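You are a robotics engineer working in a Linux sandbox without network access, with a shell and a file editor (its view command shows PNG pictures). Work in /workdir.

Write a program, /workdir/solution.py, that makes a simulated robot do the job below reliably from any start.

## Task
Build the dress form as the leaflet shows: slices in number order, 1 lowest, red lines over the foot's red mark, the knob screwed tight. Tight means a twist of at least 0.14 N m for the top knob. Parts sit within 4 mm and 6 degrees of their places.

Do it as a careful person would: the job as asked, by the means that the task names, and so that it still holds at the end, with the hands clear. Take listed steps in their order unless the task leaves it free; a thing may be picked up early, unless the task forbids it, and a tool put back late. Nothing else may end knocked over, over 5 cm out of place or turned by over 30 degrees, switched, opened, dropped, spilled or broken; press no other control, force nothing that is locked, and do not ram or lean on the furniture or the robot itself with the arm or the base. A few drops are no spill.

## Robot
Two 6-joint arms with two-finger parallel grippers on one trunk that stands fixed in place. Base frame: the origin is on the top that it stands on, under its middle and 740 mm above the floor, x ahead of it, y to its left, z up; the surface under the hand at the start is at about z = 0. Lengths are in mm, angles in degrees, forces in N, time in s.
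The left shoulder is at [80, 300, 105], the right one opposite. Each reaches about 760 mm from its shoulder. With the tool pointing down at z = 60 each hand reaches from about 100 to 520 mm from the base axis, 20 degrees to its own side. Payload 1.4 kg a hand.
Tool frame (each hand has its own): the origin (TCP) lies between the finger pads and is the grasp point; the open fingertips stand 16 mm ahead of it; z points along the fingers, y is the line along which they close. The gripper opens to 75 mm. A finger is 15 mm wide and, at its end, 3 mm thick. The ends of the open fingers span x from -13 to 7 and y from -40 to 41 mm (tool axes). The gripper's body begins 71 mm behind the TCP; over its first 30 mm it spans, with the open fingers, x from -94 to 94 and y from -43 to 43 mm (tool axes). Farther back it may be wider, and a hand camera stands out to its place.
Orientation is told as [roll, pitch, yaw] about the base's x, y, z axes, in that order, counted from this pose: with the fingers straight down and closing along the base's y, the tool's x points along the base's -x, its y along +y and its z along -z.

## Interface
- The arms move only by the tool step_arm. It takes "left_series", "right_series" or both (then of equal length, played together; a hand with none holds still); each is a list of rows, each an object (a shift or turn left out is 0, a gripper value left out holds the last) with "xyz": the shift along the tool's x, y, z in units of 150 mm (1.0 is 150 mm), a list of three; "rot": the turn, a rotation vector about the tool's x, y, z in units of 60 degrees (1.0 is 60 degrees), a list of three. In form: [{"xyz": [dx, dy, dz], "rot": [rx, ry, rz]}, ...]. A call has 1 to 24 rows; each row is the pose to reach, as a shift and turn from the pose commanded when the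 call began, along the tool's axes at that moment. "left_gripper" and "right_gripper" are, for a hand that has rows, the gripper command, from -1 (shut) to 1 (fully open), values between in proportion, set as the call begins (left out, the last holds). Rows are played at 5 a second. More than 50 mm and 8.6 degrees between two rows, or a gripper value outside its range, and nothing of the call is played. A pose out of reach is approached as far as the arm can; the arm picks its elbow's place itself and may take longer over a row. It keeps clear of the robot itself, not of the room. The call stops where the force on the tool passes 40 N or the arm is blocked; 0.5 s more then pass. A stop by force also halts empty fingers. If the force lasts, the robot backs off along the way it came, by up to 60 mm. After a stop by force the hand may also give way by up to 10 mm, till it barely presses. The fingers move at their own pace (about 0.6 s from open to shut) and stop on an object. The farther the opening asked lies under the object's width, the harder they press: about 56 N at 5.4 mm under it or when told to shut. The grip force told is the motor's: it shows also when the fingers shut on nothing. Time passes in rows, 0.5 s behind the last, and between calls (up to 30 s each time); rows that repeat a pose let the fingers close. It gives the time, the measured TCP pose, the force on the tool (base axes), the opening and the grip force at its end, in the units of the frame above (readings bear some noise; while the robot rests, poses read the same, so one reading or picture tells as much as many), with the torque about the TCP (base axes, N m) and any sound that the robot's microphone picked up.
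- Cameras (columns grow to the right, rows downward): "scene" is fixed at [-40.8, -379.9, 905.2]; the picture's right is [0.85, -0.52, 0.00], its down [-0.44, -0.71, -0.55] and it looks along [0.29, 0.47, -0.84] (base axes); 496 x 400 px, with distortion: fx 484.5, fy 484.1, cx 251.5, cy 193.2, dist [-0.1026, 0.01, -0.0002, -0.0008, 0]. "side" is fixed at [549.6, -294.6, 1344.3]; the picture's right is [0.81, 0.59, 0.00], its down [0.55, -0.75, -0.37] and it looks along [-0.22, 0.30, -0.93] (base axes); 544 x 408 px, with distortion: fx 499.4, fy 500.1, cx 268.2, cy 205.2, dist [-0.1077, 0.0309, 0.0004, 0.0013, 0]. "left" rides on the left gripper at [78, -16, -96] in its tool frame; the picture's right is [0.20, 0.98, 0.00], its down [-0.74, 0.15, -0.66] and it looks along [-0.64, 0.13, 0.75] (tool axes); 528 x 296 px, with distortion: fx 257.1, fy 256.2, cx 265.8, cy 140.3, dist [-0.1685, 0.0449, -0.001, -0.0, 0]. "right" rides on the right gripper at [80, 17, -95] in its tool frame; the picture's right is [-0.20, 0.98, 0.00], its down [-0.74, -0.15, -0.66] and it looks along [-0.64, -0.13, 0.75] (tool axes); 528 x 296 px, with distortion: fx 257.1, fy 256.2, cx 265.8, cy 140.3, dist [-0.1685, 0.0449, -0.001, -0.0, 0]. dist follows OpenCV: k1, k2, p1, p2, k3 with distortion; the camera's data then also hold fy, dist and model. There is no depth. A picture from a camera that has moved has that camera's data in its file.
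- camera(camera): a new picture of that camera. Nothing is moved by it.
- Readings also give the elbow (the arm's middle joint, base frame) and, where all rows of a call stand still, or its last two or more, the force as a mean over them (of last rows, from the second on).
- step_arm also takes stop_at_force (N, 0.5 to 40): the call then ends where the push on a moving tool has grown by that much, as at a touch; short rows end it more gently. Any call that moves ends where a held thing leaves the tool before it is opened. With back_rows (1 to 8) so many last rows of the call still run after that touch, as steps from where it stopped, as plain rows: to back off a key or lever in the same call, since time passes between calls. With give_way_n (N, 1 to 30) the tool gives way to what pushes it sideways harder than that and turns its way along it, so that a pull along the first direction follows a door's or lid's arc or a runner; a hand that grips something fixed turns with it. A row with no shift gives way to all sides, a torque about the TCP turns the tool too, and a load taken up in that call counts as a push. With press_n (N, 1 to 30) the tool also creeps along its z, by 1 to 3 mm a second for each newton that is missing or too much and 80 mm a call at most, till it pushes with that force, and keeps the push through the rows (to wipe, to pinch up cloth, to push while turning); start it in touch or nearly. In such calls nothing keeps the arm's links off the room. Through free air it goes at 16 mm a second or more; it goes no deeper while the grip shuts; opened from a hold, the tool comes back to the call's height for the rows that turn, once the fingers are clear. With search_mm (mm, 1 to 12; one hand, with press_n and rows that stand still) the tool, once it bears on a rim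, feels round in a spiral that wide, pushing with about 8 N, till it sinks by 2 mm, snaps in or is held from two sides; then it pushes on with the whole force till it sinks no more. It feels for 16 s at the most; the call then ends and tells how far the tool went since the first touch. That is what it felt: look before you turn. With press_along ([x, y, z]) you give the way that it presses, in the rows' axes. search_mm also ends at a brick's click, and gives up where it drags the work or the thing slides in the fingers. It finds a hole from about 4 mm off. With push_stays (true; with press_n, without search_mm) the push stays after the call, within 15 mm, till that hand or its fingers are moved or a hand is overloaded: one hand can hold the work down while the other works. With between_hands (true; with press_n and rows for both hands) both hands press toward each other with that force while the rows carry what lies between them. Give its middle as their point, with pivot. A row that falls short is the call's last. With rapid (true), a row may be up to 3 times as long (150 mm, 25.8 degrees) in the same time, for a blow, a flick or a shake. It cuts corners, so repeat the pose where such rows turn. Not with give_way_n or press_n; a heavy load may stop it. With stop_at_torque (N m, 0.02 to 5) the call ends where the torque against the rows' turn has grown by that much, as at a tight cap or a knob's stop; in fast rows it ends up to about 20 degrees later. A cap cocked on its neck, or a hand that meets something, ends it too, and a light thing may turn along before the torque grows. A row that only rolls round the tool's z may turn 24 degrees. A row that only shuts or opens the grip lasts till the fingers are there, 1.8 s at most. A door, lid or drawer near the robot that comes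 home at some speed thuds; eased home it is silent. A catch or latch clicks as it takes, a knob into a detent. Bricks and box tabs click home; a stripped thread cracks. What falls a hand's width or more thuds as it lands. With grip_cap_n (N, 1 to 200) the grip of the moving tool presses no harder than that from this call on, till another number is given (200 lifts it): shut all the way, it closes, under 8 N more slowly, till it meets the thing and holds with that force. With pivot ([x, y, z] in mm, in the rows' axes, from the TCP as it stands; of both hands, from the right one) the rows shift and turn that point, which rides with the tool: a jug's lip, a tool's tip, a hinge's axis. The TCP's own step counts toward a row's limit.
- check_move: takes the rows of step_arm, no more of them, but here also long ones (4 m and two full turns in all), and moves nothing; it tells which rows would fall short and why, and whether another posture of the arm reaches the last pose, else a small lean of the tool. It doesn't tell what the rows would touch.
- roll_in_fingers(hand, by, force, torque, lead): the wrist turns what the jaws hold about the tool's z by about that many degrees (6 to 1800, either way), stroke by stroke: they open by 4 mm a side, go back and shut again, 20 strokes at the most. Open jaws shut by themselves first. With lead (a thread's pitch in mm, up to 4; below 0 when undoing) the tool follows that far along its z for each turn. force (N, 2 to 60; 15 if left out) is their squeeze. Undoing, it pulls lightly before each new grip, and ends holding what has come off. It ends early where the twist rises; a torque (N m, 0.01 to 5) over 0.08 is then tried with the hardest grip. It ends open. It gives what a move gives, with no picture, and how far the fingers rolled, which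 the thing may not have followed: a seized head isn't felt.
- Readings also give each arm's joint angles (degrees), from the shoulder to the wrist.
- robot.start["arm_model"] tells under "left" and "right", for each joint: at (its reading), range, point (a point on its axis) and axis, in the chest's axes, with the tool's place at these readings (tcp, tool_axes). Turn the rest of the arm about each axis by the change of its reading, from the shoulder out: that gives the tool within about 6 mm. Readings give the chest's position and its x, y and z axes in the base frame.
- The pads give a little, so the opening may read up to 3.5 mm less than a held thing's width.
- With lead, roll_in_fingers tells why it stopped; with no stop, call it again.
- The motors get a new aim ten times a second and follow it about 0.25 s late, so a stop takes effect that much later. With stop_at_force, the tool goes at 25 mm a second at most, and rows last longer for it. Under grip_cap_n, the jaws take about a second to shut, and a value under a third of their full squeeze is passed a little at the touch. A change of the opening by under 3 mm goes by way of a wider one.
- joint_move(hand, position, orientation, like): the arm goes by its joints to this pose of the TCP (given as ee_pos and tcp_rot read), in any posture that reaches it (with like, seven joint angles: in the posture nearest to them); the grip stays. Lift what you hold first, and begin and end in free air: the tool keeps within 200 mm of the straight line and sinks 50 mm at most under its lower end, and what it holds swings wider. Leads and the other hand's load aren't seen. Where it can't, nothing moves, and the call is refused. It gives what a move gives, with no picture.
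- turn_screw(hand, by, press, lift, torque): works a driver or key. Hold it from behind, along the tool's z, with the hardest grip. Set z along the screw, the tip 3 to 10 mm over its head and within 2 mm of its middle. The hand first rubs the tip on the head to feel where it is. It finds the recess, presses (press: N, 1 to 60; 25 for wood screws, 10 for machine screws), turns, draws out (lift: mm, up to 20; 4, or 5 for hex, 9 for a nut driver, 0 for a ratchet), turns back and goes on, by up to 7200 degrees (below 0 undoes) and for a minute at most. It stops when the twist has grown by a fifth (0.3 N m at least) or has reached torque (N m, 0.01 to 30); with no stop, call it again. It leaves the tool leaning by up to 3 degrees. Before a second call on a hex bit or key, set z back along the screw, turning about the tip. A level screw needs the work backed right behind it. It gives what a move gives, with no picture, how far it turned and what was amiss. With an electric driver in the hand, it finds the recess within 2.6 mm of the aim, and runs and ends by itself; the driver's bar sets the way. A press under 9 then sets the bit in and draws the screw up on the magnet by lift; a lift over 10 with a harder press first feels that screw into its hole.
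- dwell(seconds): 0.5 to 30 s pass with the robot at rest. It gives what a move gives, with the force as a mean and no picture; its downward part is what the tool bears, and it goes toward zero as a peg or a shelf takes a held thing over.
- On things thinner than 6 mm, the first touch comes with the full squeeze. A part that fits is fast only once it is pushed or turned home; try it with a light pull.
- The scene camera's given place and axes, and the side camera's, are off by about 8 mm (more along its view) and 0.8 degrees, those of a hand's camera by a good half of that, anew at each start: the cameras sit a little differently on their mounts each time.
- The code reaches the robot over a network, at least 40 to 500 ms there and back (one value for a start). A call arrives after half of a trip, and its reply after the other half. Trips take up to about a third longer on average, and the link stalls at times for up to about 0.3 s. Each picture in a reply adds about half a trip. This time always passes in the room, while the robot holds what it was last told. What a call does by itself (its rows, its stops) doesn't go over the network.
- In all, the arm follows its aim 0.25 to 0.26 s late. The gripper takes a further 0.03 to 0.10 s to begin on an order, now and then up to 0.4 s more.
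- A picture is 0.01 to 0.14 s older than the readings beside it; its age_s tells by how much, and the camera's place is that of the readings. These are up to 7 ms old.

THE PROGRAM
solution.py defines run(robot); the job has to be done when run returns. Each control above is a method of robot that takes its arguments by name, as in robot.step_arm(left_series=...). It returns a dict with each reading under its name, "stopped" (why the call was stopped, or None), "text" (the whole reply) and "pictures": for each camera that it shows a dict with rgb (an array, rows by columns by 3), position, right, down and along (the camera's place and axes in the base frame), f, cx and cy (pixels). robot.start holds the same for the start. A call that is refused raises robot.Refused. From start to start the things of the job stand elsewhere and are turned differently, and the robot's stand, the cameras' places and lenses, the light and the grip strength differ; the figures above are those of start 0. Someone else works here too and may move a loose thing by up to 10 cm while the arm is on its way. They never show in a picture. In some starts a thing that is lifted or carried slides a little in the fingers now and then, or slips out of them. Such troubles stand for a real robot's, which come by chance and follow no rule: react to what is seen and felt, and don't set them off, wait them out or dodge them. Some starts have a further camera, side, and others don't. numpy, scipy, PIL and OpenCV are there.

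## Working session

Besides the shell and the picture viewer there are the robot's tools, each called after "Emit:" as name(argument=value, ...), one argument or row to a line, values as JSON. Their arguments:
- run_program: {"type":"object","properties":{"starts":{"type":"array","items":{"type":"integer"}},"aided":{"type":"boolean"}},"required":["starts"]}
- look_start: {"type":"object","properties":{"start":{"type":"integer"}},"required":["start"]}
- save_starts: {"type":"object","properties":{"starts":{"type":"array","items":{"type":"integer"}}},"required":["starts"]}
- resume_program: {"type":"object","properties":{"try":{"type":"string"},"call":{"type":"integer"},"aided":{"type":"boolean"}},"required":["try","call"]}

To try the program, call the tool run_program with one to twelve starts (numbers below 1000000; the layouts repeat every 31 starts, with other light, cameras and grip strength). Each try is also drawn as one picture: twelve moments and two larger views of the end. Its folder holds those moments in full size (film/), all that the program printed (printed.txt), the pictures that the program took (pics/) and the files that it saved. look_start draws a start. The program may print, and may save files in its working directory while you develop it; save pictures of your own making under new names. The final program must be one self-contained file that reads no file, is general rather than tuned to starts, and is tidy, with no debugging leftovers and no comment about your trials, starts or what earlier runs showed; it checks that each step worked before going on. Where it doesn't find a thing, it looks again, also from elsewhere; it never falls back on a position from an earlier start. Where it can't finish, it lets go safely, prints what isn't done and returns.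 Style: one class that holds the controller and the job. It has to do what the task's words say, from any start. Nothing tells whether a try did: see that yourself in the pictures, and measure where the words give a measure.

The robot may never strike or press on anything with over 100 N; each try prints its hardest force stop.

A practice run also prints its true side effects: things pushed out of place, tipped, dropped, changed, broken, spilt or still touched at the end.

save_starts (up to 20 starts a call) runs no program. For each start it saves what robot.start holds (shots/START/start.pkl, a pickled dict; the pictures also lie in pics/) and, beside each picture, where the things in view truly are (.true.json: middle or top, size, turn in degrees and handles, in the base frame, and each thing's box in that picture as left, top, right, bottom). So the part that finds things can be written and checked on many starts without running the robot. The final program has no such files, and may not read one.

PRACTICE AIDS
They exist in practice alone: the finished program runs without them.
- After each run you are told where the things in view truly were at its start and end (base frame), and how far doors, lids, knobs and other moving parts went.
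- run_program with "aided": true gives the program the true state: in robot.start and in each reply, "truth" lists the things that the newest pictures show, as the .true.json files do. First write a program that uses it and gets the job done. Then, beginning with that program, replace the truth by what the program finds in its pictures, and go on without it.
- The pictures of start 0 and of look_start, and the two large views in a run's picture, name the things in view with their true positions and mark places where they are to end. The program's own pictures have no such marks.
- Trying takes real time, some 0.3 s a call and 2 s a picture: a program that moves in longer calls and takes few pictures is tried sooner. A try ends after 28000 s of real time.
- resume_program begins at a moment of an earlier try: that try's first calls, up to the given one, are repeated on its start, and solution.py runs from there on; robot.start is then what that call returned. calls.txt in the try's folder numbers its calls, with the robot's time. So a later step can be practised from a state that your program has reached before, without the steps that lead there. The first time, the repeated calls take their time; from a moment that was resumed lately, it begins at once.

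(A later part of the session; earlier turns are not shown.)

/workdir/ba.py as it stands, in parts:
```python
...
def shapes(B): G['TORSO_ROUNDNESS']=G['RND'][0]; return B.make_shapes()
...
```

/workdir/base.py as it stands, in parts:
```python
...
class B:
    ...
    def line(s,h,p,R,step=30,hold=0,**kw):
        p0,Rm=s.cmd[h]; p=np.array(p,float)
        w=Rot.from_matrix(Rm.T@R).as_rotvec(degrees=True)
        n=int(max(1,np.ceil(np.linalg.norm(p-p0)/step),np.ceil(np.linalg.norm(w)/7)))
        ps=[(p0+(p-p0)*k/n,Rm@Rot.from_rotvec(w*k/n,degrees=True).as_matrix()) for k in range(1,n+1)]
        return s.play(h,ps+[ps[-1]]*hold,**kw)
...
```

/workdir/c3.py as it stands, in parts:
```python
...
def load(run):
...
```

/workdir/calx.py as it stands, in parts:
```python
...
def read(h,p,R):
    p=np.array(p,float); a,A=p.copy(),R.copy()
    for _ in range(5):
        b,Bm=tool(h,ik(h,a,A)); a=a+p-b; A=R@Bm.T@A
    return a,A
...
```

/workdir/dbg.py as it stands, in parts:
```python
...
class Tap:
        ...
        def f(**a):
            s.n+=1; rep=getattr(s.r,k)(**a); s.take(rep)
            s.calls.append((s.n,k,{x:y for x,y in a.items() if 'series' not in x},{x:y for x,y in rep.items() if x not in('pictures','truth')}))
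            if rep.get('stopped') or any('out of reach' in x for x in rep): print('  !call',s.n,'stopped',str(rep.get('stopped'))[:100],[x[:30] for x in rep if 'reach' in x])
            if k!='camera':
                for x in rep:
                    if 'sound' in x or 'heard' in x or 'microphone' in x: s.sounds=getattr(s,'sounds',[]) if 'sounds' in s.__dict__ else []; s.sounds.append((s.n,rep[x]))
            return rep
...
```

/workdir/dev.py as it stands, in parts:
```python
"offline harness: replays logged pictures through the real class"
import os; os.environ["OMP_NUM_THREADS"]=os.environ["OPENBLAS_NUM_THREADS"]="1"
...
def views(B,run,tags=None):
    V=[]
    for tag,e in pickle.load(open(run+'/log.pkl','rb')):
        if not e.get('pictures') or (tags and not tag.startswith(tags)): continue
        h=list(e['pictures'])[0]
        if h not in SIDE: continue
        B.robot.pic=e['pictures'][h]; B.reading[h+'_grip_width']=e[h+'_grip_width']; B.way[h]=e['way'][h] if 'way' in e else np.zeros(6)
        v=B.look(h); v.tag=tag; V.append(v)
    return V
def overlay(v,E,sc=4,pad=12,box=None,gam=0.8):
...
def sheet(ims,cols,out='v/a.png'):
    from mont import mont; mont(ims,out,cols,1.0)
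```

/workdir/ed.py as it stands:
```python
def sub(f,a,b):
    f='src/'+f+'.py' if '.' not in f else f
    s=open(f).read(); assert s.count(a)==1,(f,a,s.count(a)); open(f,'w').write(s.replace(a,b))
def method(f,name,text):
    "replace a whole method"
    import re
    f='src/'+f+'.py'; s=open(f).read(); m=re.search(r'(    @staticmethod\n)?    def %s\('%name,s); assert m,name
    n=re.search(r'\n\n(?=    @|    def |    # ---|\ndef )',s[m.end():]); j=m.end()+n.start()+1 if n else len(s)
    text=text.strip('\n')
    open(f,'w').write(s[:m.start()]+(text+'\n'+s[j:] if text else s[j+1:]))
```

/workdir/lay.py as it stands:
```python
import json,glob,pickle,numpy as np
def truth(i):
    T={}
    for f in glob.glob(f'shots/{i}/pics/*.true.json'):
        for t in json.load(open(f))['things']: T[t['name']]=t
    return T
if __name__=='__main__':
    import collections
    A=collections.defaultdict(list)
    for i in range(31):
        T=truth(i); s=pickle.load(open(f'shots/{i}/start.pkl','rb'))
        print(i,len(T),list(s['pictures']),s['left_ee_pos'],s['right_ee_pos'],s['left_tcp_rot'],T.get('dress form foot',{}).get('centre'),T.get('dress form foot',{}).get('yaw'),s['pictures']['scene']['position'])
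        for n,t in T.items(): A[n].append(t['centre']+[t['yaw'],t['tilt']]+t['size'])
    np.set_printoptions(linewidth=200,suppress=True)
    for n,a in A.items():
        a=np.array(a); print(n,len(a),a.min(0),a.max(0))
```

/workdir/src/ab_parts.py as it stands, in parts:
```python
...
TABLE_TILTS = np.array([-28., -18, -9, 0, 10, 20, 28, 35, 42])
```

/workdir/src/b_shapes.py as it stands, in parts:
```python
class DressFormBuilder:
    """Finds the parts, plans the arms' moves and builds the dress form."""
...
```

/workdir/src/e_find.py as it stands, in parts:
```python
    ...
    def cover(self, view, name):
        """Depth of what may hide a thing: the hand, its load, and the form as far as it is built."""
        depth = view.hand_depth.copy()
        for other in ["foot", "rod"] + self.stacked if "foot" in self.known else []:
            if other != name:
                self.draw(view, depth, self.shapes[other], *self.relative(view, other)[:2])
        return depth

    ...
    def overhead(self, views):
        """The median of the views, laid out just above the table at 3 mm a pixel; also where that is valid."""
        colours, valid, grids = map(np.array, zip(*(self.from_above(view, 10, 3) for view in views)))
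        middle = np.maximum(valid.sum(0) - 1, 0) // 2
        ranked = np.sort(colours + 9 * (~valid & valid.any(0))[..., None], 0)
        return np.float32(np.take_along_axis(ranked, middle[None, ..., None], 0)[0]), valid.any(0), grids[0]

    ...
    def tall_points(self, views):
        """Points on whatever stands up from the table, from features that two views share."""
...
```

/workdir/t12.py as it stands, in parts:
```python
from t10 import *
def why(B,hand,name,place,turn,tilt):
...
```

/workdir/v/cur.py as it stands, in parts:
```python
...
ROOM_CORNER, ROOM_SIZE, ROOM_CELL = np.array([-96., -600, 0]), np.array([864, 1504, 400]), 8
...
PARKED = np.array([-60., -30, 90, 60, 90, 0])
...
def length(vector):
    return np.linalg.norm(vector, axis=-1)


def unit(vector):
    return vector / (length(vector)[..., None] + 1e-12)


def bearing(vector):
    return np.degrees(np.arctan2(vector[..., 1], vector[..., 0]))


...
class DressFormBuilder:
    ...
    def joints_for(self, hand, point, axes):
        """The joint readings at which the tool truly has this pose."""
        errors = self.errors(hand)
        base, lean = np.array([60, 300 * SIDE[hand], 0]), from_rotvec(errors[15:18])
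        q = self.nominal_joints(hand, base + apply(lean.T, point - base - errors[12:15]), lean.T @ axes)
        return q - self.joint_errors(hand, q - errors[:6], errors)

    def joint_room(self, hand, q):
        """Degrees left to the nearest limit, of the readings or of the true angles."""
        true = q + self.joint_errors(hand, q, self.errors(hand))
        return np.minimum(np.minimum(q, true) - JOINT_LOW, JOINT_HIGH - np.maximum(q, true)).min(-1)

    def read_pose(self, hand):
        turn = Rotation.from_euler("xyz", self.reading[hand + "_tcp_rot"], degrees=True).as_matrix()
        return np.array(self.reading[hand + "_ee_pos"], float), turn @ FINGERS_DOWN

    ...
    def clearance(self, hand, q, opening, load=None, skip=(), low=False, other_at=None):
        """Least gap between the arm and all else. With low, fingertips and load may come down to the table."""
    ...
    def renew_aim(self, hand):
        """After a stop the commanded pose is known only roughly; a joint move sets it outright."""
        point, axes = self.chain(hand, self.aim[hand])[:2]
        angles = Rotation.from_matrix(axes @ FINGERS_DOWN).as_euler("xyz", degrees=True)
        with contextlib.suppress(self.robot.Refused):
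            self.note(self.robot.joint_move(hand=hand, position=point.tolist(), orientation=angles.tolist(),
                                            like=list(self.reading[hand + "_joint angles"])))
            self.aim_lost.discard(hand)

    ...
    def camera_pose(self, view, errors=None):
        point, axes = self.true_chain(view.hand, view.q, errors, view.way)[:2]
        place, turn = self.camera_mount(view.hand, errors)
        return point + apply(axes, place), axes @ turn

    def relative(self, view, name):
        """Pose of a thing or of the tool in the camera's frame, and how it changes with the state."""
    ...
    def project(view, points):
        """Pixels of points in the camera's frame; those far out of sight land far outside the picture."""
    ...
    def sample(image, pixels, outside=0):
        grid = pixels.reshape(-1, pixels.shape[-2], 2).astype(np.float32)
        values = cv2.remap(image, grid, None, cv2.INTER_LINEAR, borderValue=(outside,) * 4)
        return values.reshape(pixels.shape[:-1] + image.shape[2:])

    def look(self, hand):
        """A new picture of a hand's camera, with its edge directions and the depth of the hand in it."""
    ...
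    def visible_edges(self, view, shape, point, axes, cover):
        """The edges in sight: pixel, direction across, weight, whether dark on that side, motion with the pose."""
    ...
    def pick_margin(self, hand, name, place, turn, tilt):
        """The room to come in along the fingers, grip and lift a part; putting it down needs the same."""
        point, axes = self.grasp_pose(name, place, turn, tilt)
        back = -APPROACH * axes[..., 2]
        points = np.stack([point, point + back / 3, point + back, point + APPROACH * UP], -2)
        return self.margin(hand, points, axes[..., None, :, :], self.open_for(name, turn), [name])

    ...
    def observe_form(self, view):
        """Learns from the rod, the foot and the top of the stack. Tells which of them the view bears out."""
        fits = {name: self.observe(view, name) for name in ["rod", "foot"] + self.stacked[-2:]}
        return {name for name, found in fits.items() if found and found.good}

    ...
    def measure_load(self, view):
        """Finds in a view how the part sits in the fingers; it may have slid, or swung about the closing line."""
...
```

```bash
cd /workdir; cat runs/015_start0/detail.txt | cut -c1-170; ls runs/015_start0
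```

```text
57 find foot True [327.5 107.7 269.4] 0.6034282020837618
57 find collar True [ 226.5 -200.7    0.4] 0.6243594796555346
57 find knob True [346.7 -88.4   0.2] 0.8171795631750327
57 find neck True [255.4  25.5   0.2] 0.6702724028461806
57 find stem True [257.  220.8   0. ] 0.4577618604646188
57 find hem plate True [508.4 388.7  -0.6] 0.5166184383808637
57 ===== set_foot
59    see rod sc 0.67 ag 0.56 su 0.5 sh 0.23 [ 0.5 -0.2 -0.2  0.1  0.3 -0. ] 
59    see foot sc 0.76 ag 0.85 su 0.9 sh 0.89 [ 0.4 -1.4 -0.6 -0.2 -0.1 -0.1] 
61    see rod sc 0.63 ag 0.65 su 0.8 sh 0.23 [-0.   0.1  0.2 -0.1 -0.7  0.2] 
61    see foot sc 0.77 ag 0.86 su 0.6 sh 0.89 [-0.2  0.3  0.3 -0.4 -0.1 -0.1] 
61 move foot [327.5 108.  269.2] left 90 46 [327.5 108.  189.2]
63    see rod sc 0.80 ag 0.87 su 3.0 sh 0.50 [ 0.6  1.6  2.  -0.6  1.7 -0.2] 
63    see foot None
71    see rod sc 0.71 ag 0.67 su 1.5 sh 0.88 [ 3.  -0.  -1.2 -0.   3.  -0.8] 
71    see foot sc 0.78 ag 0.85 su 1.7 sh 0.89 [ 0.9 -1.  -1.4 -0.2 -1.1  0.5] 
73    see rod sc 0.59 ag 0.79 su 2.2 sh 0.87 [ 0.9  0.3  1.  -0.1 -2.   0.6] 
73    see foot sc 0.76 ag 0.87 su 0.7 sh 0.89 [-0.3  0.3  0.1 -0.5  0.1 -0.2] 
73 move foot [328.1 111.4 190.7] left 180 46 [328.1 111.4 159.3]
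75    see rod sc 0.83 ag 0.90 su 2.4 sh 0.49 [-0.2 -0.3  1.8 -0.6  1.8 -0.3] 
75    see foot None
87    see rod sc 0.79 ag 0.74 su 1.4 sh 0.87 [ 2.8  0.4  0.2 -0.4  3.2 -1. ] 
87    see foot sc 0.78 ag 0.84 su 1.6 sh 0.90 [ 0.5 -1.3 -2.4 -0.2 -1.   0.3] 
89    see rod sc 0.71 ag 0.78 su 3.1 sh 0.87 [ 0.8  0.2  0.4 -0.3  3.2 -1.1] 
89    see foot sc 0.76 ag 0.86 su 1.4 sh 0.90 [-0.2 -0.  -0.6 -0.3 -1.1  0.5] 
89 ===== stem
89 pick left stem 10 35.0 [256.6 219.7  -0. ]
91    see stem sc 0.79 ag 0.84 su 1.0 sh 0.85 [-0.5  0.4 -0.1 -0.3 -1.6  0.2] 
93    see stem sc 0.77 ag 0.75 su 1.2 sh 0.87 [-0.1 -0.  -1.  -0.7  1.3 -0.2] 
99    load sc 0.73 ag 0.74 moved [ 0.6  0.  -0.1] [ 0.3 -0.9 -1. ] tilt 1.2 true 1 w 30.0
102    load sc 0.73 ag 0.75 moved [-0.1  0.   0.1] [-0.2  0.2 -0.2] tilt 0.2 true 1 w 30.0
102    see rod sc 0.67 ag 0.71 su 1.6 sh 0.35 [ 1.2 -0.2 -0.1 -0.1  0.4 -0.2] 
102    see foot None
104    load sc 0.69 ag 0.72 moved [-0.  -0.1  0. ] [-0.1 -0.  -0.4] tilt 0.4 true 1 w 30.0
104    see rod sc 0.68 ag 0.75 su 1.3 sh 0.35 [ 0.2 -0.1 -0.8  0.   0.6 -0.5] 
104    see foot None
110    lower 240 (0, 0, 0) True [-0.6  0.2 -1.1]
111    lower 224 (0, 0, 0) True [-1.8  0.2  0.3]
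112    lower 165 (0, 0, 0) True [-1.7  0.2  0.2]
116    see rod sc 0.59 ag 0.78 su 2.7 sh 0.69 [-0.4  0.4  1.  -0.2 -2.1  1.1] 
116    see foot sc 0.82 ag 0.90 su 1.6 sh 0.78 [ 0.1 -0.4 -1.9  0.4 -0.8  0.5] 
116    see stem sc 0.67 ag 0.62 su 2.0 sh 0.59 [-0.7 -0.6  0.  -0.3 -0.  -0. ] 
116 ===== hem plate
116 pick left hem plate 270 0.0 [508.1 387.7  -0.6]
118    see hem plate sc 0.77 ag 0.83 su 1.6 sh 0.99 [ 0.4 -2.1 -0.1 -0.1  0.3 -0.1] 
120    see hem plate sc 0.19 ag 0.22 su 2.4 sh 0.99 [-0.1  1.  -2.2  0.1  0.2 -0. ] BAD
131 find hem plate True [568.3 325.2   0.6] 0.5166184383808637
131 pick left hem plate 240 -9.0 [568.3 325.2   0.6]
134    see hem plate sc 0.69 ag 0.83 su 1.2 sh 0.99 [ 0.1  0.  -0.9  0.7  0.4  0.4] 
136    see hem plate sc 0.75 ag 0.86 su 1.0 sh 0.99 [-0.   0.2  1.2 -0.1  0.5 -0.4] 
150 find hem plate True [572.2 306.    1. ] 0.5166184383808637
150 pick left hem plate 120 -9.0 [572.2 306.    1. ]
152    see hem plate sc 0.48 ag 0.68 su 2.4 sh 0.99 [-1.1 -0.2 -3.4 -0.3 -0.1  0. ] 
154    see hem plate sc 0.71 ag 0.75 su 1.3 sh 0.99 [ 0.4 -0.6  0.3 -0.2  0.  -0.7] 
160 put left [332.  284.  -59.5]
160 put left [ 332.   316.  -129.8]
160 put left [ 332.   324.  -130.3]
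160 put left [332.  308.  -98.5]
160 put left [ 332.   324.  -164.4]
calls.pkl
calls.txt
detail.txt
film
film.png
log.pkl
pics
printed.txt
snap_end_160.pkl
snap_hemplate_116.pkl
snap_set_foot_57.pkl
snap_stem_89.pkl
solution.py
```

View /workdir/runs/015_start0/film.png

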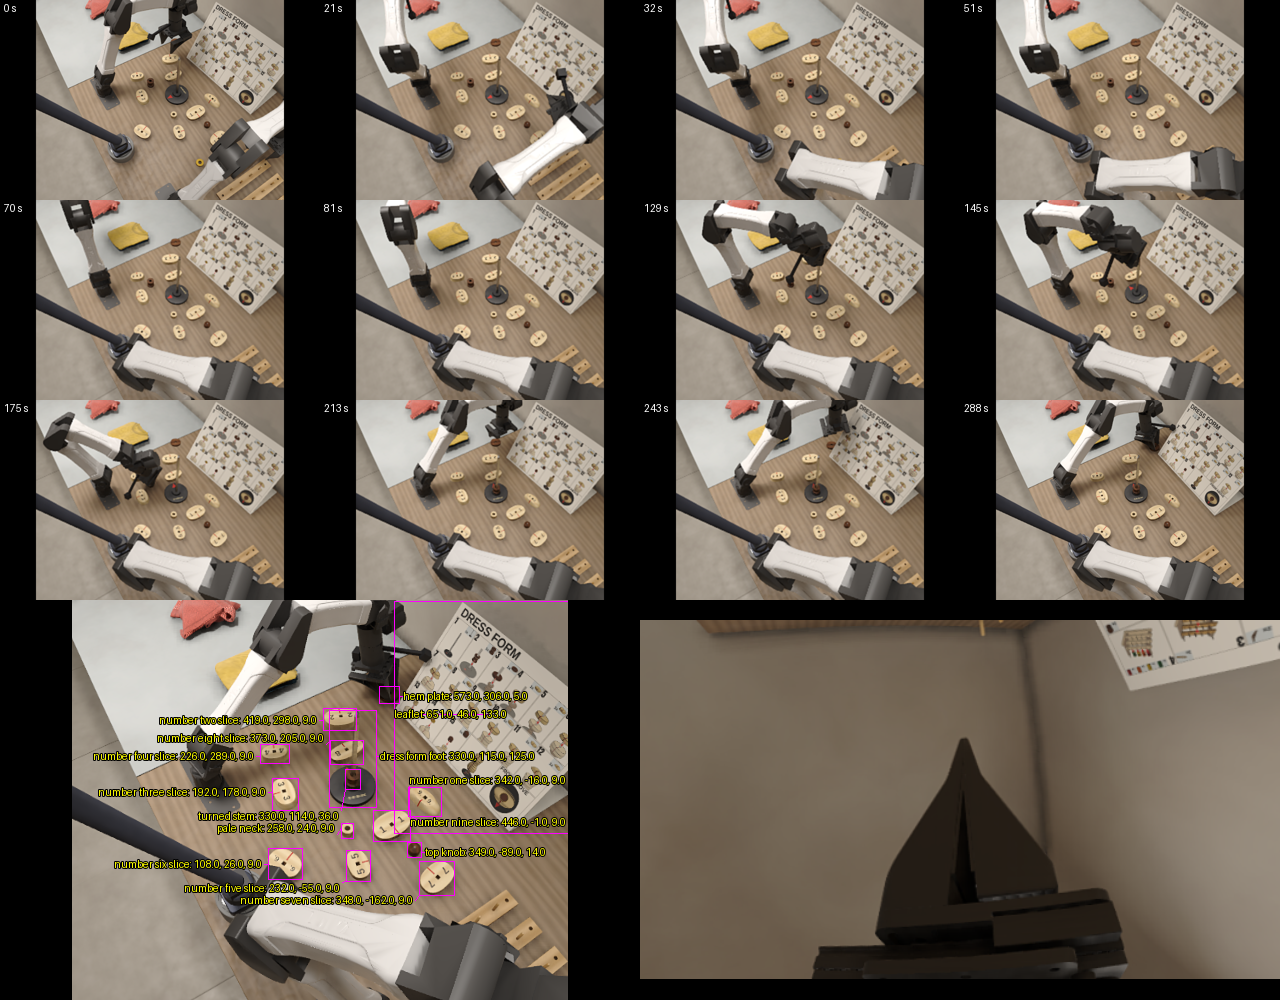

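```bash
cd /workdir; cat > lg.py <<'E'
from dev import *
from PIL import Image
import copy,types
class Log:
    def __init__(s,run):
        run=glob.glob('runs/%s*'%run)[0] if not run.startswith('runs') else run
        s.run=run; s.L={e['n']:e for e in pickle.load(open(run+'/log.pkl','rb'))}; s.C={c[0]:c for c in pickle.load(open(run+'/calls.pkl','rb'))}
        d=pickle.load(open(glob.glob(run+'/snap_end*')[0],'rb')); R=types.SimpleNamespace(start=dict(d['reading'],pictures=d['pics'])); R.camera=lambda camera:{'pictures':{camera:s.pic}}
        s.B=DressFormBuilder(R); s.B.__dict__.update(d['vars']); s.off=None
    def snap(s,tag):
        d=pickle.load(open(sorted(glob.glob(s.run+'/snap_%s*'%tag))[-1],'rb')); s.B.__dict__.update(d['vars']); s.B.reading.update(d['reading']); return s.B
    def rgb(s,n):
        if s.off is None: s.off=0 if glob.glob(s.run+'/pics/%03d_*.png'%max(s.L)) else min(s.C)-1
        return np.array(Image.open(s.run+'/pics/%03d_%s.png'%(n-s.off,s.L[n]['hand'])).convert('RGB'))
    def view(s,n,restore=True):
        e=s.L[n]; B=s.B; h=e['hand']
        if restore:
            for k in('state','spread','posture'): setattr(B,k,copy.deepcopy(e[k]))
        for k in('held','known','stacked'): setattr(B,k,copy.deepcopy(e[k]))
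        s.pic=dict(e['picture'],rgb=s.rgb(n)); B.way[h]=e['way']; B.reading.update(s.C[max(k for k in s.C if k<=n and s.C[k][1]!='camera')][3]); B.reading[h+'_grip_width']=e['opening']
        return B.look(h)
    def calls(s,a,b,h='left'):
        for n in range(a,b+1):
            _,k,arg,r=s.C[n]
            if k=='camera': print(n,'cam'); continue
            print(n,k[:5],{x.replace(h+'_',''):(round(y,2) if isinstance(y,float) else y) for x,y in arg.items() if x not in('like','position','orientation')},'t',r['t'],r[h+'_ee_pos'],r[h+'_tcp_rot'],'F',r[h+'_force'],'w',r[h+'_grip_width'],r['stopped'] or '')
    def show(s,ns,cols=3,sc=1.0,gam=.7):
        sheet([cv2.putText(cv2.resize((255*(s.rgb(n)[...,::-1]/255.)**gam).astype(np.uint8),None,fx=sc,fy=sc),str(n),(4,16),0,.6,(0,255,255),2) for n in ns],cols)
E
cat > t14.py <<'E'
from lg import *
from t12 import why
G=Log('015'); G.calls(133,145); G.calls(152,160); B=G.B
for n,a in((134,(240,-9.)),(152,(120,-9.))):
    G.view(n); print(B.state[B.slots['hem plate']],why(B,'left','hem plate',B.state[B.slots['hem plate']],*a))
B=G.snap('hemplate')
H=(B.room<0).sum(-1)*8
print(np.arange(500,700,16))
for y in range(200,400,16): print(y,H[(np.arange(500,700,16)+96)//8,(y+600)//8])
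G.show([118,120,134,136,152,154])
E
sed -i 's/^from t10 import \*/from dev import */; s/^if __name__==.__main__.:/&\n  from t10 import synth/' t12.py; python3 t14.py
```

```text
133 step_ {'gripper': 0.9} t 243.5 [564.9, 325.6, 89.1] [-2.1, 10.5, -117.9] F [-3.2, 0.6, 1.9] w 71.4 
134 cam
135 step_ {} t 245.5 [566.6, 327.3, 52.6] [-2.3, 9.3, -119.1] F [-2.1, 0.7, 2.9] w 71.4 
136 cam
137 step_ {} t 247.4 [567.5, 332.0, 28.3] [-2.1, 9.3, -117.9] F [-6.5, 0.9, 5.1] w 71.0 
138 step_ {} t 248.3 [567.7, 331.8, 28.4] [-2.3, 9.1, -118.0] F [-5.0, 2.4, 5.5] w 71.0 
139 step_ {} t 249.2 [567.4, 331.5, 27.7] [-2.2, 9.0, -118.0] F [-8.4, 2.5, 5.7] w 71.0 
140 step_ {} t 250.1 [567.4, 331.6, 28.2] [-2.4, 9.3, -118.0] F [-4.9, 3.2, 5.8] w 71.0 
141 step_ {} t 251.0 [567.3, 331.4, 28.5] [-2.4, 9.6, -118.1] F [-2.1, 3.4, 7.3] w 71.0 
142 step_ {'gripper': -1.0, 'grip_cap_n': 200} t 252.8 [573.4, 323.4, 23.8] [-2.0, 10.6, -119.2] F [-2.1, -0.4, 4.5] w 0.0 
143 step_ {'gripper': 0.9, 'grip_cap_n': 200} t 254.7 [563.5, 326.0, 24.7] [-3.6, 9.1, -119.5] F [-5.3, 2.0, 5.9] w 70.7 
144 step_ {} t 256.1 [566.3, 316.3, 70.6] [-2.6, 8.7, -118.8] F [3.7, -0.7, 0.3] w 71.0 
145 step_ {} t 261.5 [406.9, 323.1, 196.8] [0.2, -17.2, -5.9] F [-1.7, -0.4, -1.7] w 71.0 
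152 cam
153 step_ {} t 281.4 [574.8, 307.3, 43.3] [1.4, 7.2, 122.2] F [5.8, 1.5, 0.0] w 71.0 
154 cam
155 step_ {} t 283.2 [579.1, 300.2, 21.8] [1.3, 8.2, 122.2] F [-4.9, 0.4, 1.3] w 71.0 
156 step_ {} t 284.1 [580.2, 300.5, 20.5] [0.9, 8.3, 122.3] F [-3.5, -0.1, 2.9] w 71.0 
157 step_ {} t 284.9 [578.1, 300.2, 20.1] [1.5, 8.2, 122.4] F [-2.8, -0.4, 2.9] w 71.0 
158 step_ {} t 285.8 [578.7, 300.0, 19.6] [1.3, 8.4, 122.4] F [-1.5, 1.6, 2.9] w 71.0 
159 step_ {} t 286.6 [576.8, 299.9, 20.0] [2.0, 8.1, 122.7] F [-5.4, 1.1, 2.1] w 71.0 
160 step_ {'gripper': -1.0, 'grip_cap_n': 200} t 288.3 [576.4, 300.0, 20.5] [1.9, 7.9, 122.8] F [-1.3, 1.5, 4.6] w 50.0 Traceback (most recent call last):
  File "/workdir/t14.py", line 5, in <module>
    G.view(n); print(B.state[B.slots['hem plate']],why(B,'left','hem plate',B.state[B.slots['hem plate']],*a))
    ~~~~~~^^^
  File "/workdir/lg.py", line 20, in view
    s.pic=dict(e['picture'],rgb=s.rgb(n)); B.way[h]=e['way']; B.reading.update(s.C[max(k for k in s.C if k<=n and s.C[k][1]!='camera')][3]); B.reading[h+'_grip_width']=e['opening']
                                ~~~~~^^^
  File "/workdir/lg.py", line 14, in rgb
    return np.array(Image.open(s.run+'/pics/%03d_%s.png'%(n-s.off,s.L[n]['hand'])).convert('RGB'))
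                    ~~~~~~~~~~^^^^^^^^^^^^^^^^^^^^^^^^^^^^^^^^^^^^^^^^^^^^^^^^^^^^
    fp = builtins.open(filename, "rb")
FileNotFoundError: [Errno 2] No such file or directory: 'runs/015_start0/pics/134_left.png'
```

View /workdir/v/a.png

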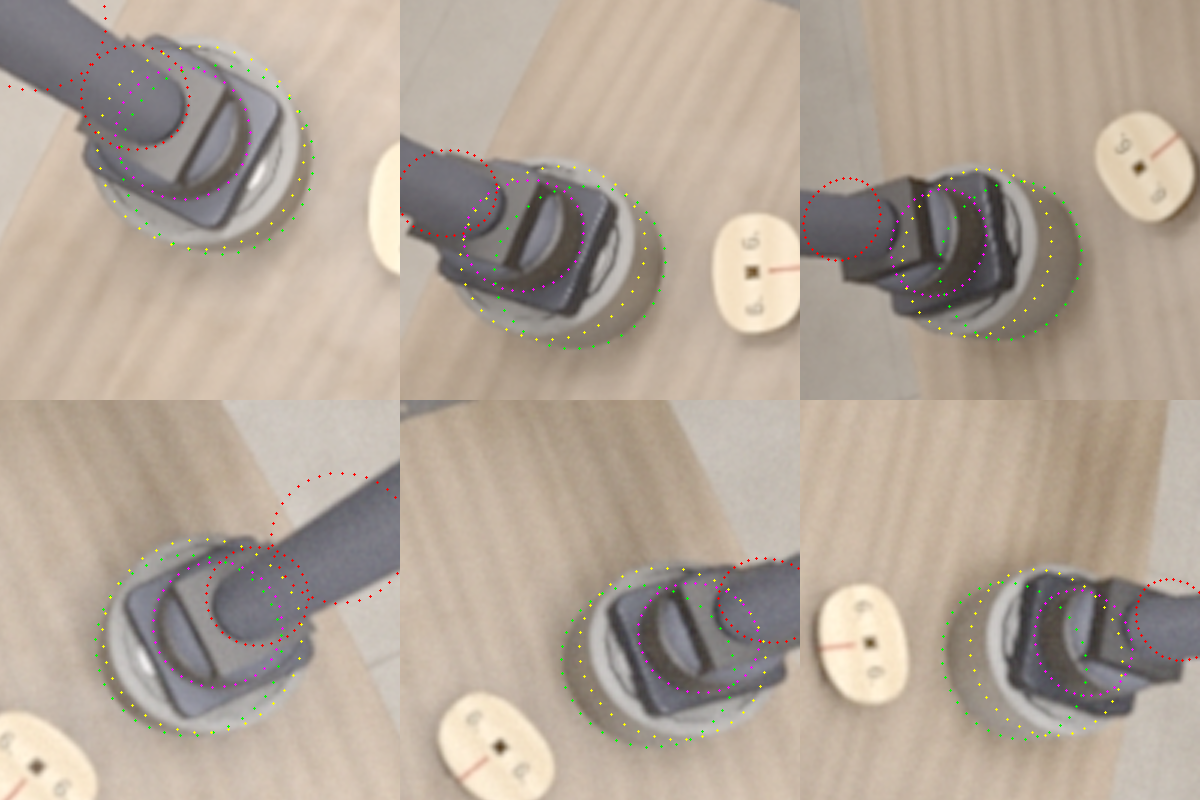

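```bash
cd /workdir; ls runs/015_start0/pics/*.png | xargs -n1 basename | tr '\n' ' '; python3 -c "
import pickle; print([e['n'] for e in pickle.load(open('runs/015_start0/log.pkl','rb'))])"; tail -3 runs/015_start0/calls.txt
```

```text
000_left.png 000_right.png 000_scene.png 000_side.png 008_right.png 010_right.png 012_right.png 015_right.png 017_right.png 020_right.png 024_right.png 027_right.png 029_right.png 031_right.png 034_right.png 036_right.png 043_left.png 045_left.png 048_left.png 050_left.png 052_left.png 055_left.png 059_left.png 062_left.png 064_left.png 067_left.png 069_left.png 071_left.png 074_left.png 076_left.png 078_left.png 088_left.png 090_left.png 093_left.png 106_left.png 109_left.png 111_left.png 113_left.png 120_left.png 124_left.png 126_left.png 139_left.png 142_left.png 144_left.png 152_left.png 154_left.png 156_left.png 160_left.png 162_left.png 173_left.png 175_left.png 177_left.png 180_left.png 182_left.png [6, 8, 10, 12, 14, 16, 19, 21, 23, 25, 27, 29, 34, 36, 38, 40, 42, 44, 47, 49, 51, 53, 55, 57, 59, 61, 63, 71, 73, 75, 87, 89, 91, 93, 99, 102, 104, 116, 118, 120, 127, 129, 131, 134, 136, 146, 148, 150, 152, 154]
158 285.8 s step_arm
159 286.6 s step_arm
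160 288.3 s step_arm
```

```bash
cd /workdir; python3 - <<'E'
s=open('lg.py').read()
i=s.index("        if s.off is None"); j=s.index("    def view(")
s=s[:i]+'''        if s.off is None:
            F=sorted(glob.glob(s.run+'/pics/*.png'),key=lambda f:int(os.path.basename(f).split('_')[0])); s.off=dict(zip(sorted(s.L)[::-1],F[::-1]))
        return np.array(Image.open(s.off[n]).convert('RGB'))
'''+s[j:]
open('lg.py','w').write(s)
E
sed -i "s/G.calls(133,145); G.calls(152,160); //" t14.py; python3 t14.py
```

```text
[568.25 325.22   0.56] -44 p0 room ball 45 [590. 263. 177.]
[572.19 306.03   1.03] -24 p0 room ball 30 [626. 251. 139.]
[500 516 532 548 564 580 596 612 628 644 660 676 692]
200 [ 48  56  88 120 152 184 200 240 256 264 264  48  48]
216 [ 48  56  88 136 152 184 192 240 264 264 264  48  48]
232 [ 48  56 104 136 152 184 192 240 264 264 264  48  48]
248 [ 48  56 104 136 152 184 192 232 264 264 264  48  48]
264 [ 48  64 104 136 144 184 192 232 264 264 264  48  48]
280 [  0   0 104 120 120 168 176 232 264 264 264  48  48]
296 [ 0  0  0  0  0  0  0  0  0  0  0 48 48]
312 [ 0  0  0  0  0  0  0  0  0  0  0 48 48]
328 [ 0  0  0  0  0  0  0  0  0  0  0  0 48]
344 [0 0 0 0 0 0 0 0 0 0 0 0 0]
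360 [0 0 0 0 0 0 0 0 0 0 0 0 0]
376 [0 0 0 0 0 0 0 0 0 0 0 0 0]
392 [0 0 0 0 0 0 0 0 0 0 0 0 0]
```

View /workdir/v/a.png

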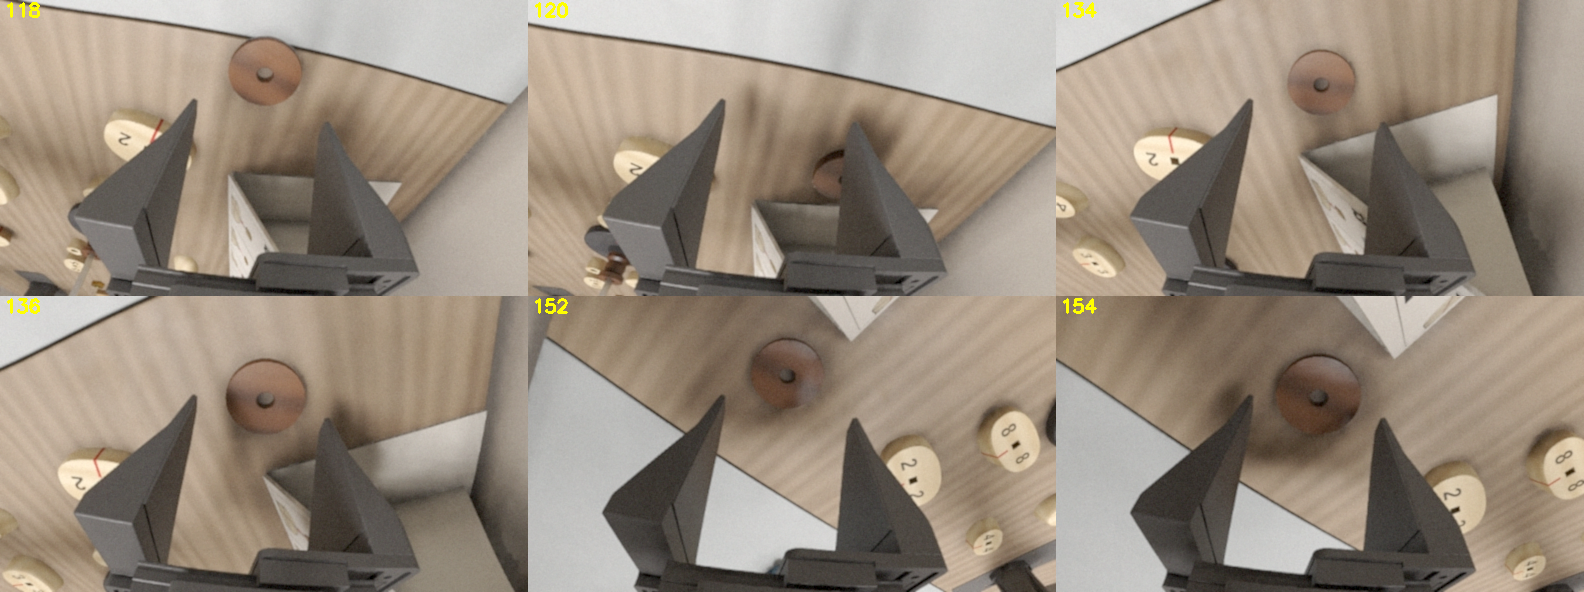

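```bash
cd /workdir; python3 - <<'E'
from ed import *
method('c_arm','margin','''
    def margin(self, hand, points, axes, opening, skip=()):
        """The least room, in mm or half degrees, along paths of poses (the last axis), the other arm parked."""
        q = self.joints_for(hand, points, axes)
        margin = np.array(2 * self.joint_room(hand, q).min(-1) - 2)
        within = margin > -2
        reached = q[within]
        gaps = [self.clearance(hand, reached[first:first + 200], opening, None, skip, True, PARKED).min(-1)
                for first in range(0, len(reached), 200)]
        margin[within] = np.minimum(margin[within], np.concatenate(gaps + [[]]))
        return margin - 100 * ~within
''')
E
cat > t14.py <<'E'
from lg import *
from t12 import why
G=Log('015'); B=G.B
v=G.view(136); c,t=B.camera_pose(v)
def ground(v,px,z=0):
    L=v.picture; K=np.array([[L['f'],0,L['cx']],[0,L['fy'],L['cy']],[0,0,1]]); c,t=B.camera_pose(v); r=t@np.r_[cv2.undistortPoints(np.float32([px]),K,np.array(L['dist']))[0,0],1]; return c+r*(z-c[2])/r[2]
print(ground(v,(266,176)),ground(v,(486,115)))
G.view(134); p=B.state[B.slots['hem plate']]
for tu in range(-120,121,15): print(tu,np.maximum(B.pick_margin('left','hem plate',p,tu,TABLE_TILTS),-99).round())
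for a in [(-45,35),(-30,35),(0,35),(45,35),(-60,28)]: print(a,why(B,'left','hem plate',p,*a))
E
python3 t14.py
```

```text
[548.04 258.83   0.  ] [739.64 257.78   0.  ]
-120 [-41. -44. -44. -99. -99. -99. -99. -99. -99.]
-105 [-44. -99. -99. -99. -99. -99. -99. -99. -99.]
-90 [-99. -99. -99. -99. -99. -99. -99. -99. -99.]
-75 [-99. -99. -99. -99. -99. -99. -99. -99. -99.]
-60 [-99. -99. -99. -99. -99. -99. -10.  -9. -24.]
-45 [-99. -99. -99. -99. -99. -99. -18. -10. -24.]
-30 [-99. -99. -99. -99. -99. -20. -20. -17. -11.]
-15 [-99. -99. -99. -99. -99. -20. -19. -18. -16.]
0 [-99. -99. -99. -99. -99. -20. -20. -20. -20.]
15 [-99. -99. -99. -99. -99. -20. -20. -20. -20.]
30 [-99. -99. -99. -99. -99. -20. -23. -23. -23.]
45 [-99. -99. -99. -99. -99. -99. -25. -23. -23.]
60 [-99. -99. -99. -99. -99. -99. -37. -32. -37.]
75 [-99. -99. -99. -99. -99. -99. -99. -99. -99.]
90 [-99. -99. -99. -99. -99. -99. -99. -99. -99.]
105 [-99. -99. -99. -99. -99. -99. -99. -99. -99.]
120 [-13. -24. -99. -99. -99. -99. -99. -99. -99.]
(-45, 35) -10 p0 room ball 25 [542. 287. 103.]
(-30, 35) -17 p0 room ball 25 [553. 281. 103.]
(0, 35) -20 p0 room ball 23 [538. 279.  66.]
(45, 35) -23 p0 room ball 31 [561. 275.  85.]
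(-60, 28) -10 p0 room ball 25 [538. 286. 101.]
```

```bash
cd /workdir; cat > t15.py <<'E'
from lg import *
G=Log('015'); B=G.B; V=[G.view(n) for n in sorted(G.L)[:24]]; B=G.snap('set_foot')
c=(B.overhead(V)[0][...,::-1]**.7*255).astype(np.uint8); c=cv2.resize(c,None,fx=2,fy=2); H=cv2.resize(np.float32((B.room<0).sum(-1)*8).T,c.shape[1::-1],interpolation=cv2.INTER_NEAREST)
d=c.copy(); col=cv2.applyColorMap(np.clip(H/290*255,0,255).astype(np.uint8),cv2.COLORMAP_JET); d[H>0]=(c[H>0]*.5+col[H>0]*.5)
P=B.tall_points(V); e=c.copy()
for p in P: cv2.circle(e,tuple(np.int32((p[:2]-ROOM_CORNER[:2])/1.5)),1,tuple(map(int,cv2.applyColorMap(np.uint8([[p[2]/290*255]]),cv2.COLORMAP_JET)[0,0])),-1)
L=P[(P[:,0]>500)&(abs(P[:,1]-50)<300)]; print(len(P),len(L),np.percentile(L,[0,1,50,99,100],axis=0)); print(np.linalg.lstsq(np.c_[L[:,1:],np.ones(len(L))],L[:,0])[:2])
sheet([x[200:750][::-1].copy() for x in(d,e)],2)
E
python3 t15.py; python3 - <<'E'
import sys; sys.path.insert(0,'/workdir')
from lay import truth
for i in range(31):
    t=truth(i).get('leaflet'); print(i,t and (t['centre'],t['size'],t['yaw']),end='; ')
E
```

```text
3837 3056 [[ 503.39 -149.43   30.24]
 [ 520.18 -113.08   34.69]
 [ 611.33   68.02  169.73]
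 [ 661.54  270.07  261.  ]
 [ 674.88  282.03  264.72]]
(array([ -0.1 ,   0.58, 518.15]), array([49147.81]))
0 None; 1 None; 2 None; 3 None; 4 None; 5 None; 6 None; 7 None; 8 None; 9 None; 10 None; 11 None; 12 None; 13 None; 14 None; 15 None; 16 None; 17 None; 18 None; 19 None; 20 None; 21 None; 22 None; 23 None; 24 None; 25 None; 26 None; 27 None; 28 None; 29 None; 30 None; 
```

View /workdir/v/a.png

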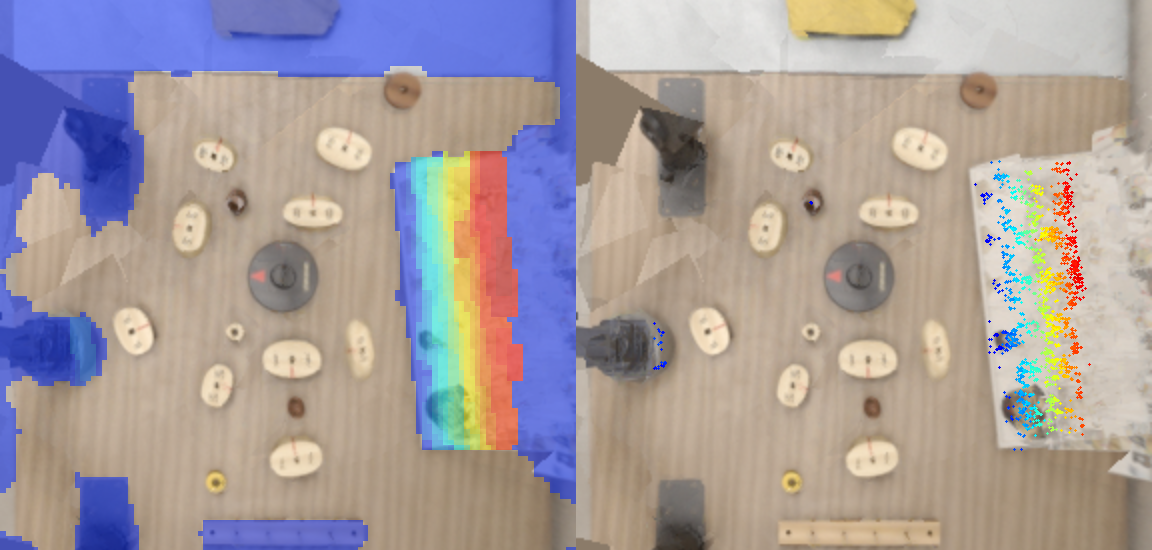

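```bash
cd /workdir; cat > t16.py <<'E'
from lg import *
G=Log('015'); B=G.B; ims=[]
for n in (63,87,102,116):
    v=G.view(n); E=[]
    if B.held['left']: f=B.measure_load(v); E.append(f.edges)
    p,a,_=B.relative(v,'rod'); E.append(B.visible_edges(v,B.shapes['rod'],p,a,B.cover(v,'rod')))
    P=np.vstack([e.pixels for e in E]); c=P.mean(0); ims.append(overlay(v,E,3,box=[int(c[0]-55),0,int(c[0]+55),250],gam=.7))
    ims.append(overlay(v,[],3,box=[int(c[0]-55),0,int(c[0]+55),250],gam=.7) if 0 else cv2.resize((255*(v.picture['rgb'][:250,int(c[0]-25):int(c[0]+25),::-1]/255.)**.7).astype(np.uint8),None,fx=3,fy=3,interpolation=cv2.INTER_CUBIC))
cv2.imwrite('v/a.png',np.hstack(ims))
E
python3 t16.py
```

```text
(no output)
```

View /workdir/v/a.png

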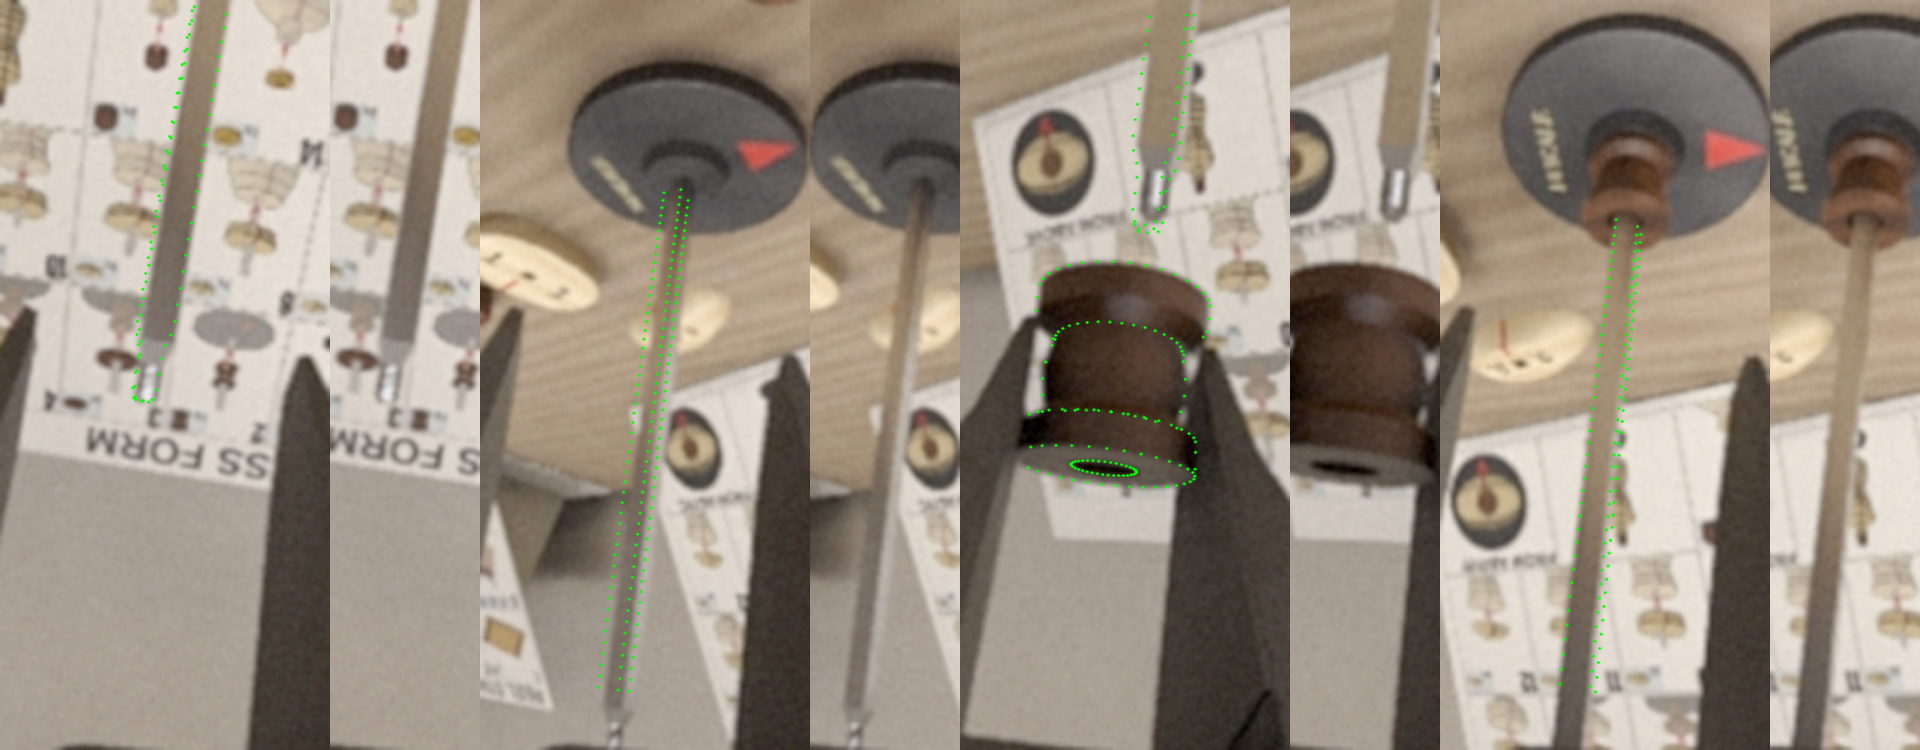

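```bash
cd /workdir; cat > t16.py <<'E'
from lg import *
G=Log('015'); B=G.B; ims=[]
for n in (63,75,102,104):
    v=G.view(n); nx=min(k for k in G.L if k>n)
    B.observe_form(v)
    p,a,_=B.relative(v,'rod'); up=a[:,2]; side=unit(np.cross(up,p)); S=24
    u,w=np.meshgrid(np.arange(-8,8,1/S),np.arange(5,-26,-1/S)); im=B.sample(v.light,B.project(v,p+u[...,None]*side+w[...,None]*up))
    px=B.project(v,p+u[...,None]*side+w[...,None]*up).astype(np.float32); im=cv2.remap(v.light,px,None,cv2.INTER_CUBIC)
    im=(np.clip(im,0,1)**.8*255).astype(np.uint8)[...,::-1].copy()
    for k in range(-25,5,5): cv2.line(im,(0,(5-k)*S),(40,(5-k)*S),(0,255,0),1); cv2.putText(im,str(250+k),(0,(5-k)*S-3),0,.4,(0,0,255))
    for k in range(-6,7): cv2.line(im,((8+k)*S,0),((8+k)*S,30 if k%4 else 60),(0,255,0),1)
    ims.append(im); print(n,length(p),np.degrees(np.arcsin(-unit(p)@up)),bearing(-p@a))
cv2.imwrite('v/a.png',np.hstack(ims))
E
python3 t16.py
```

```text
63 179.61248088799815 4.299670440436836 -85.66774025271724
75 180.01005331988904 5.328747521954059 3.571204466243727
102 152.21095371589846 29.633286193541867 -12.992259730263003
104 151.02826970349471 29.138599422887925 -14.526637385809789
```

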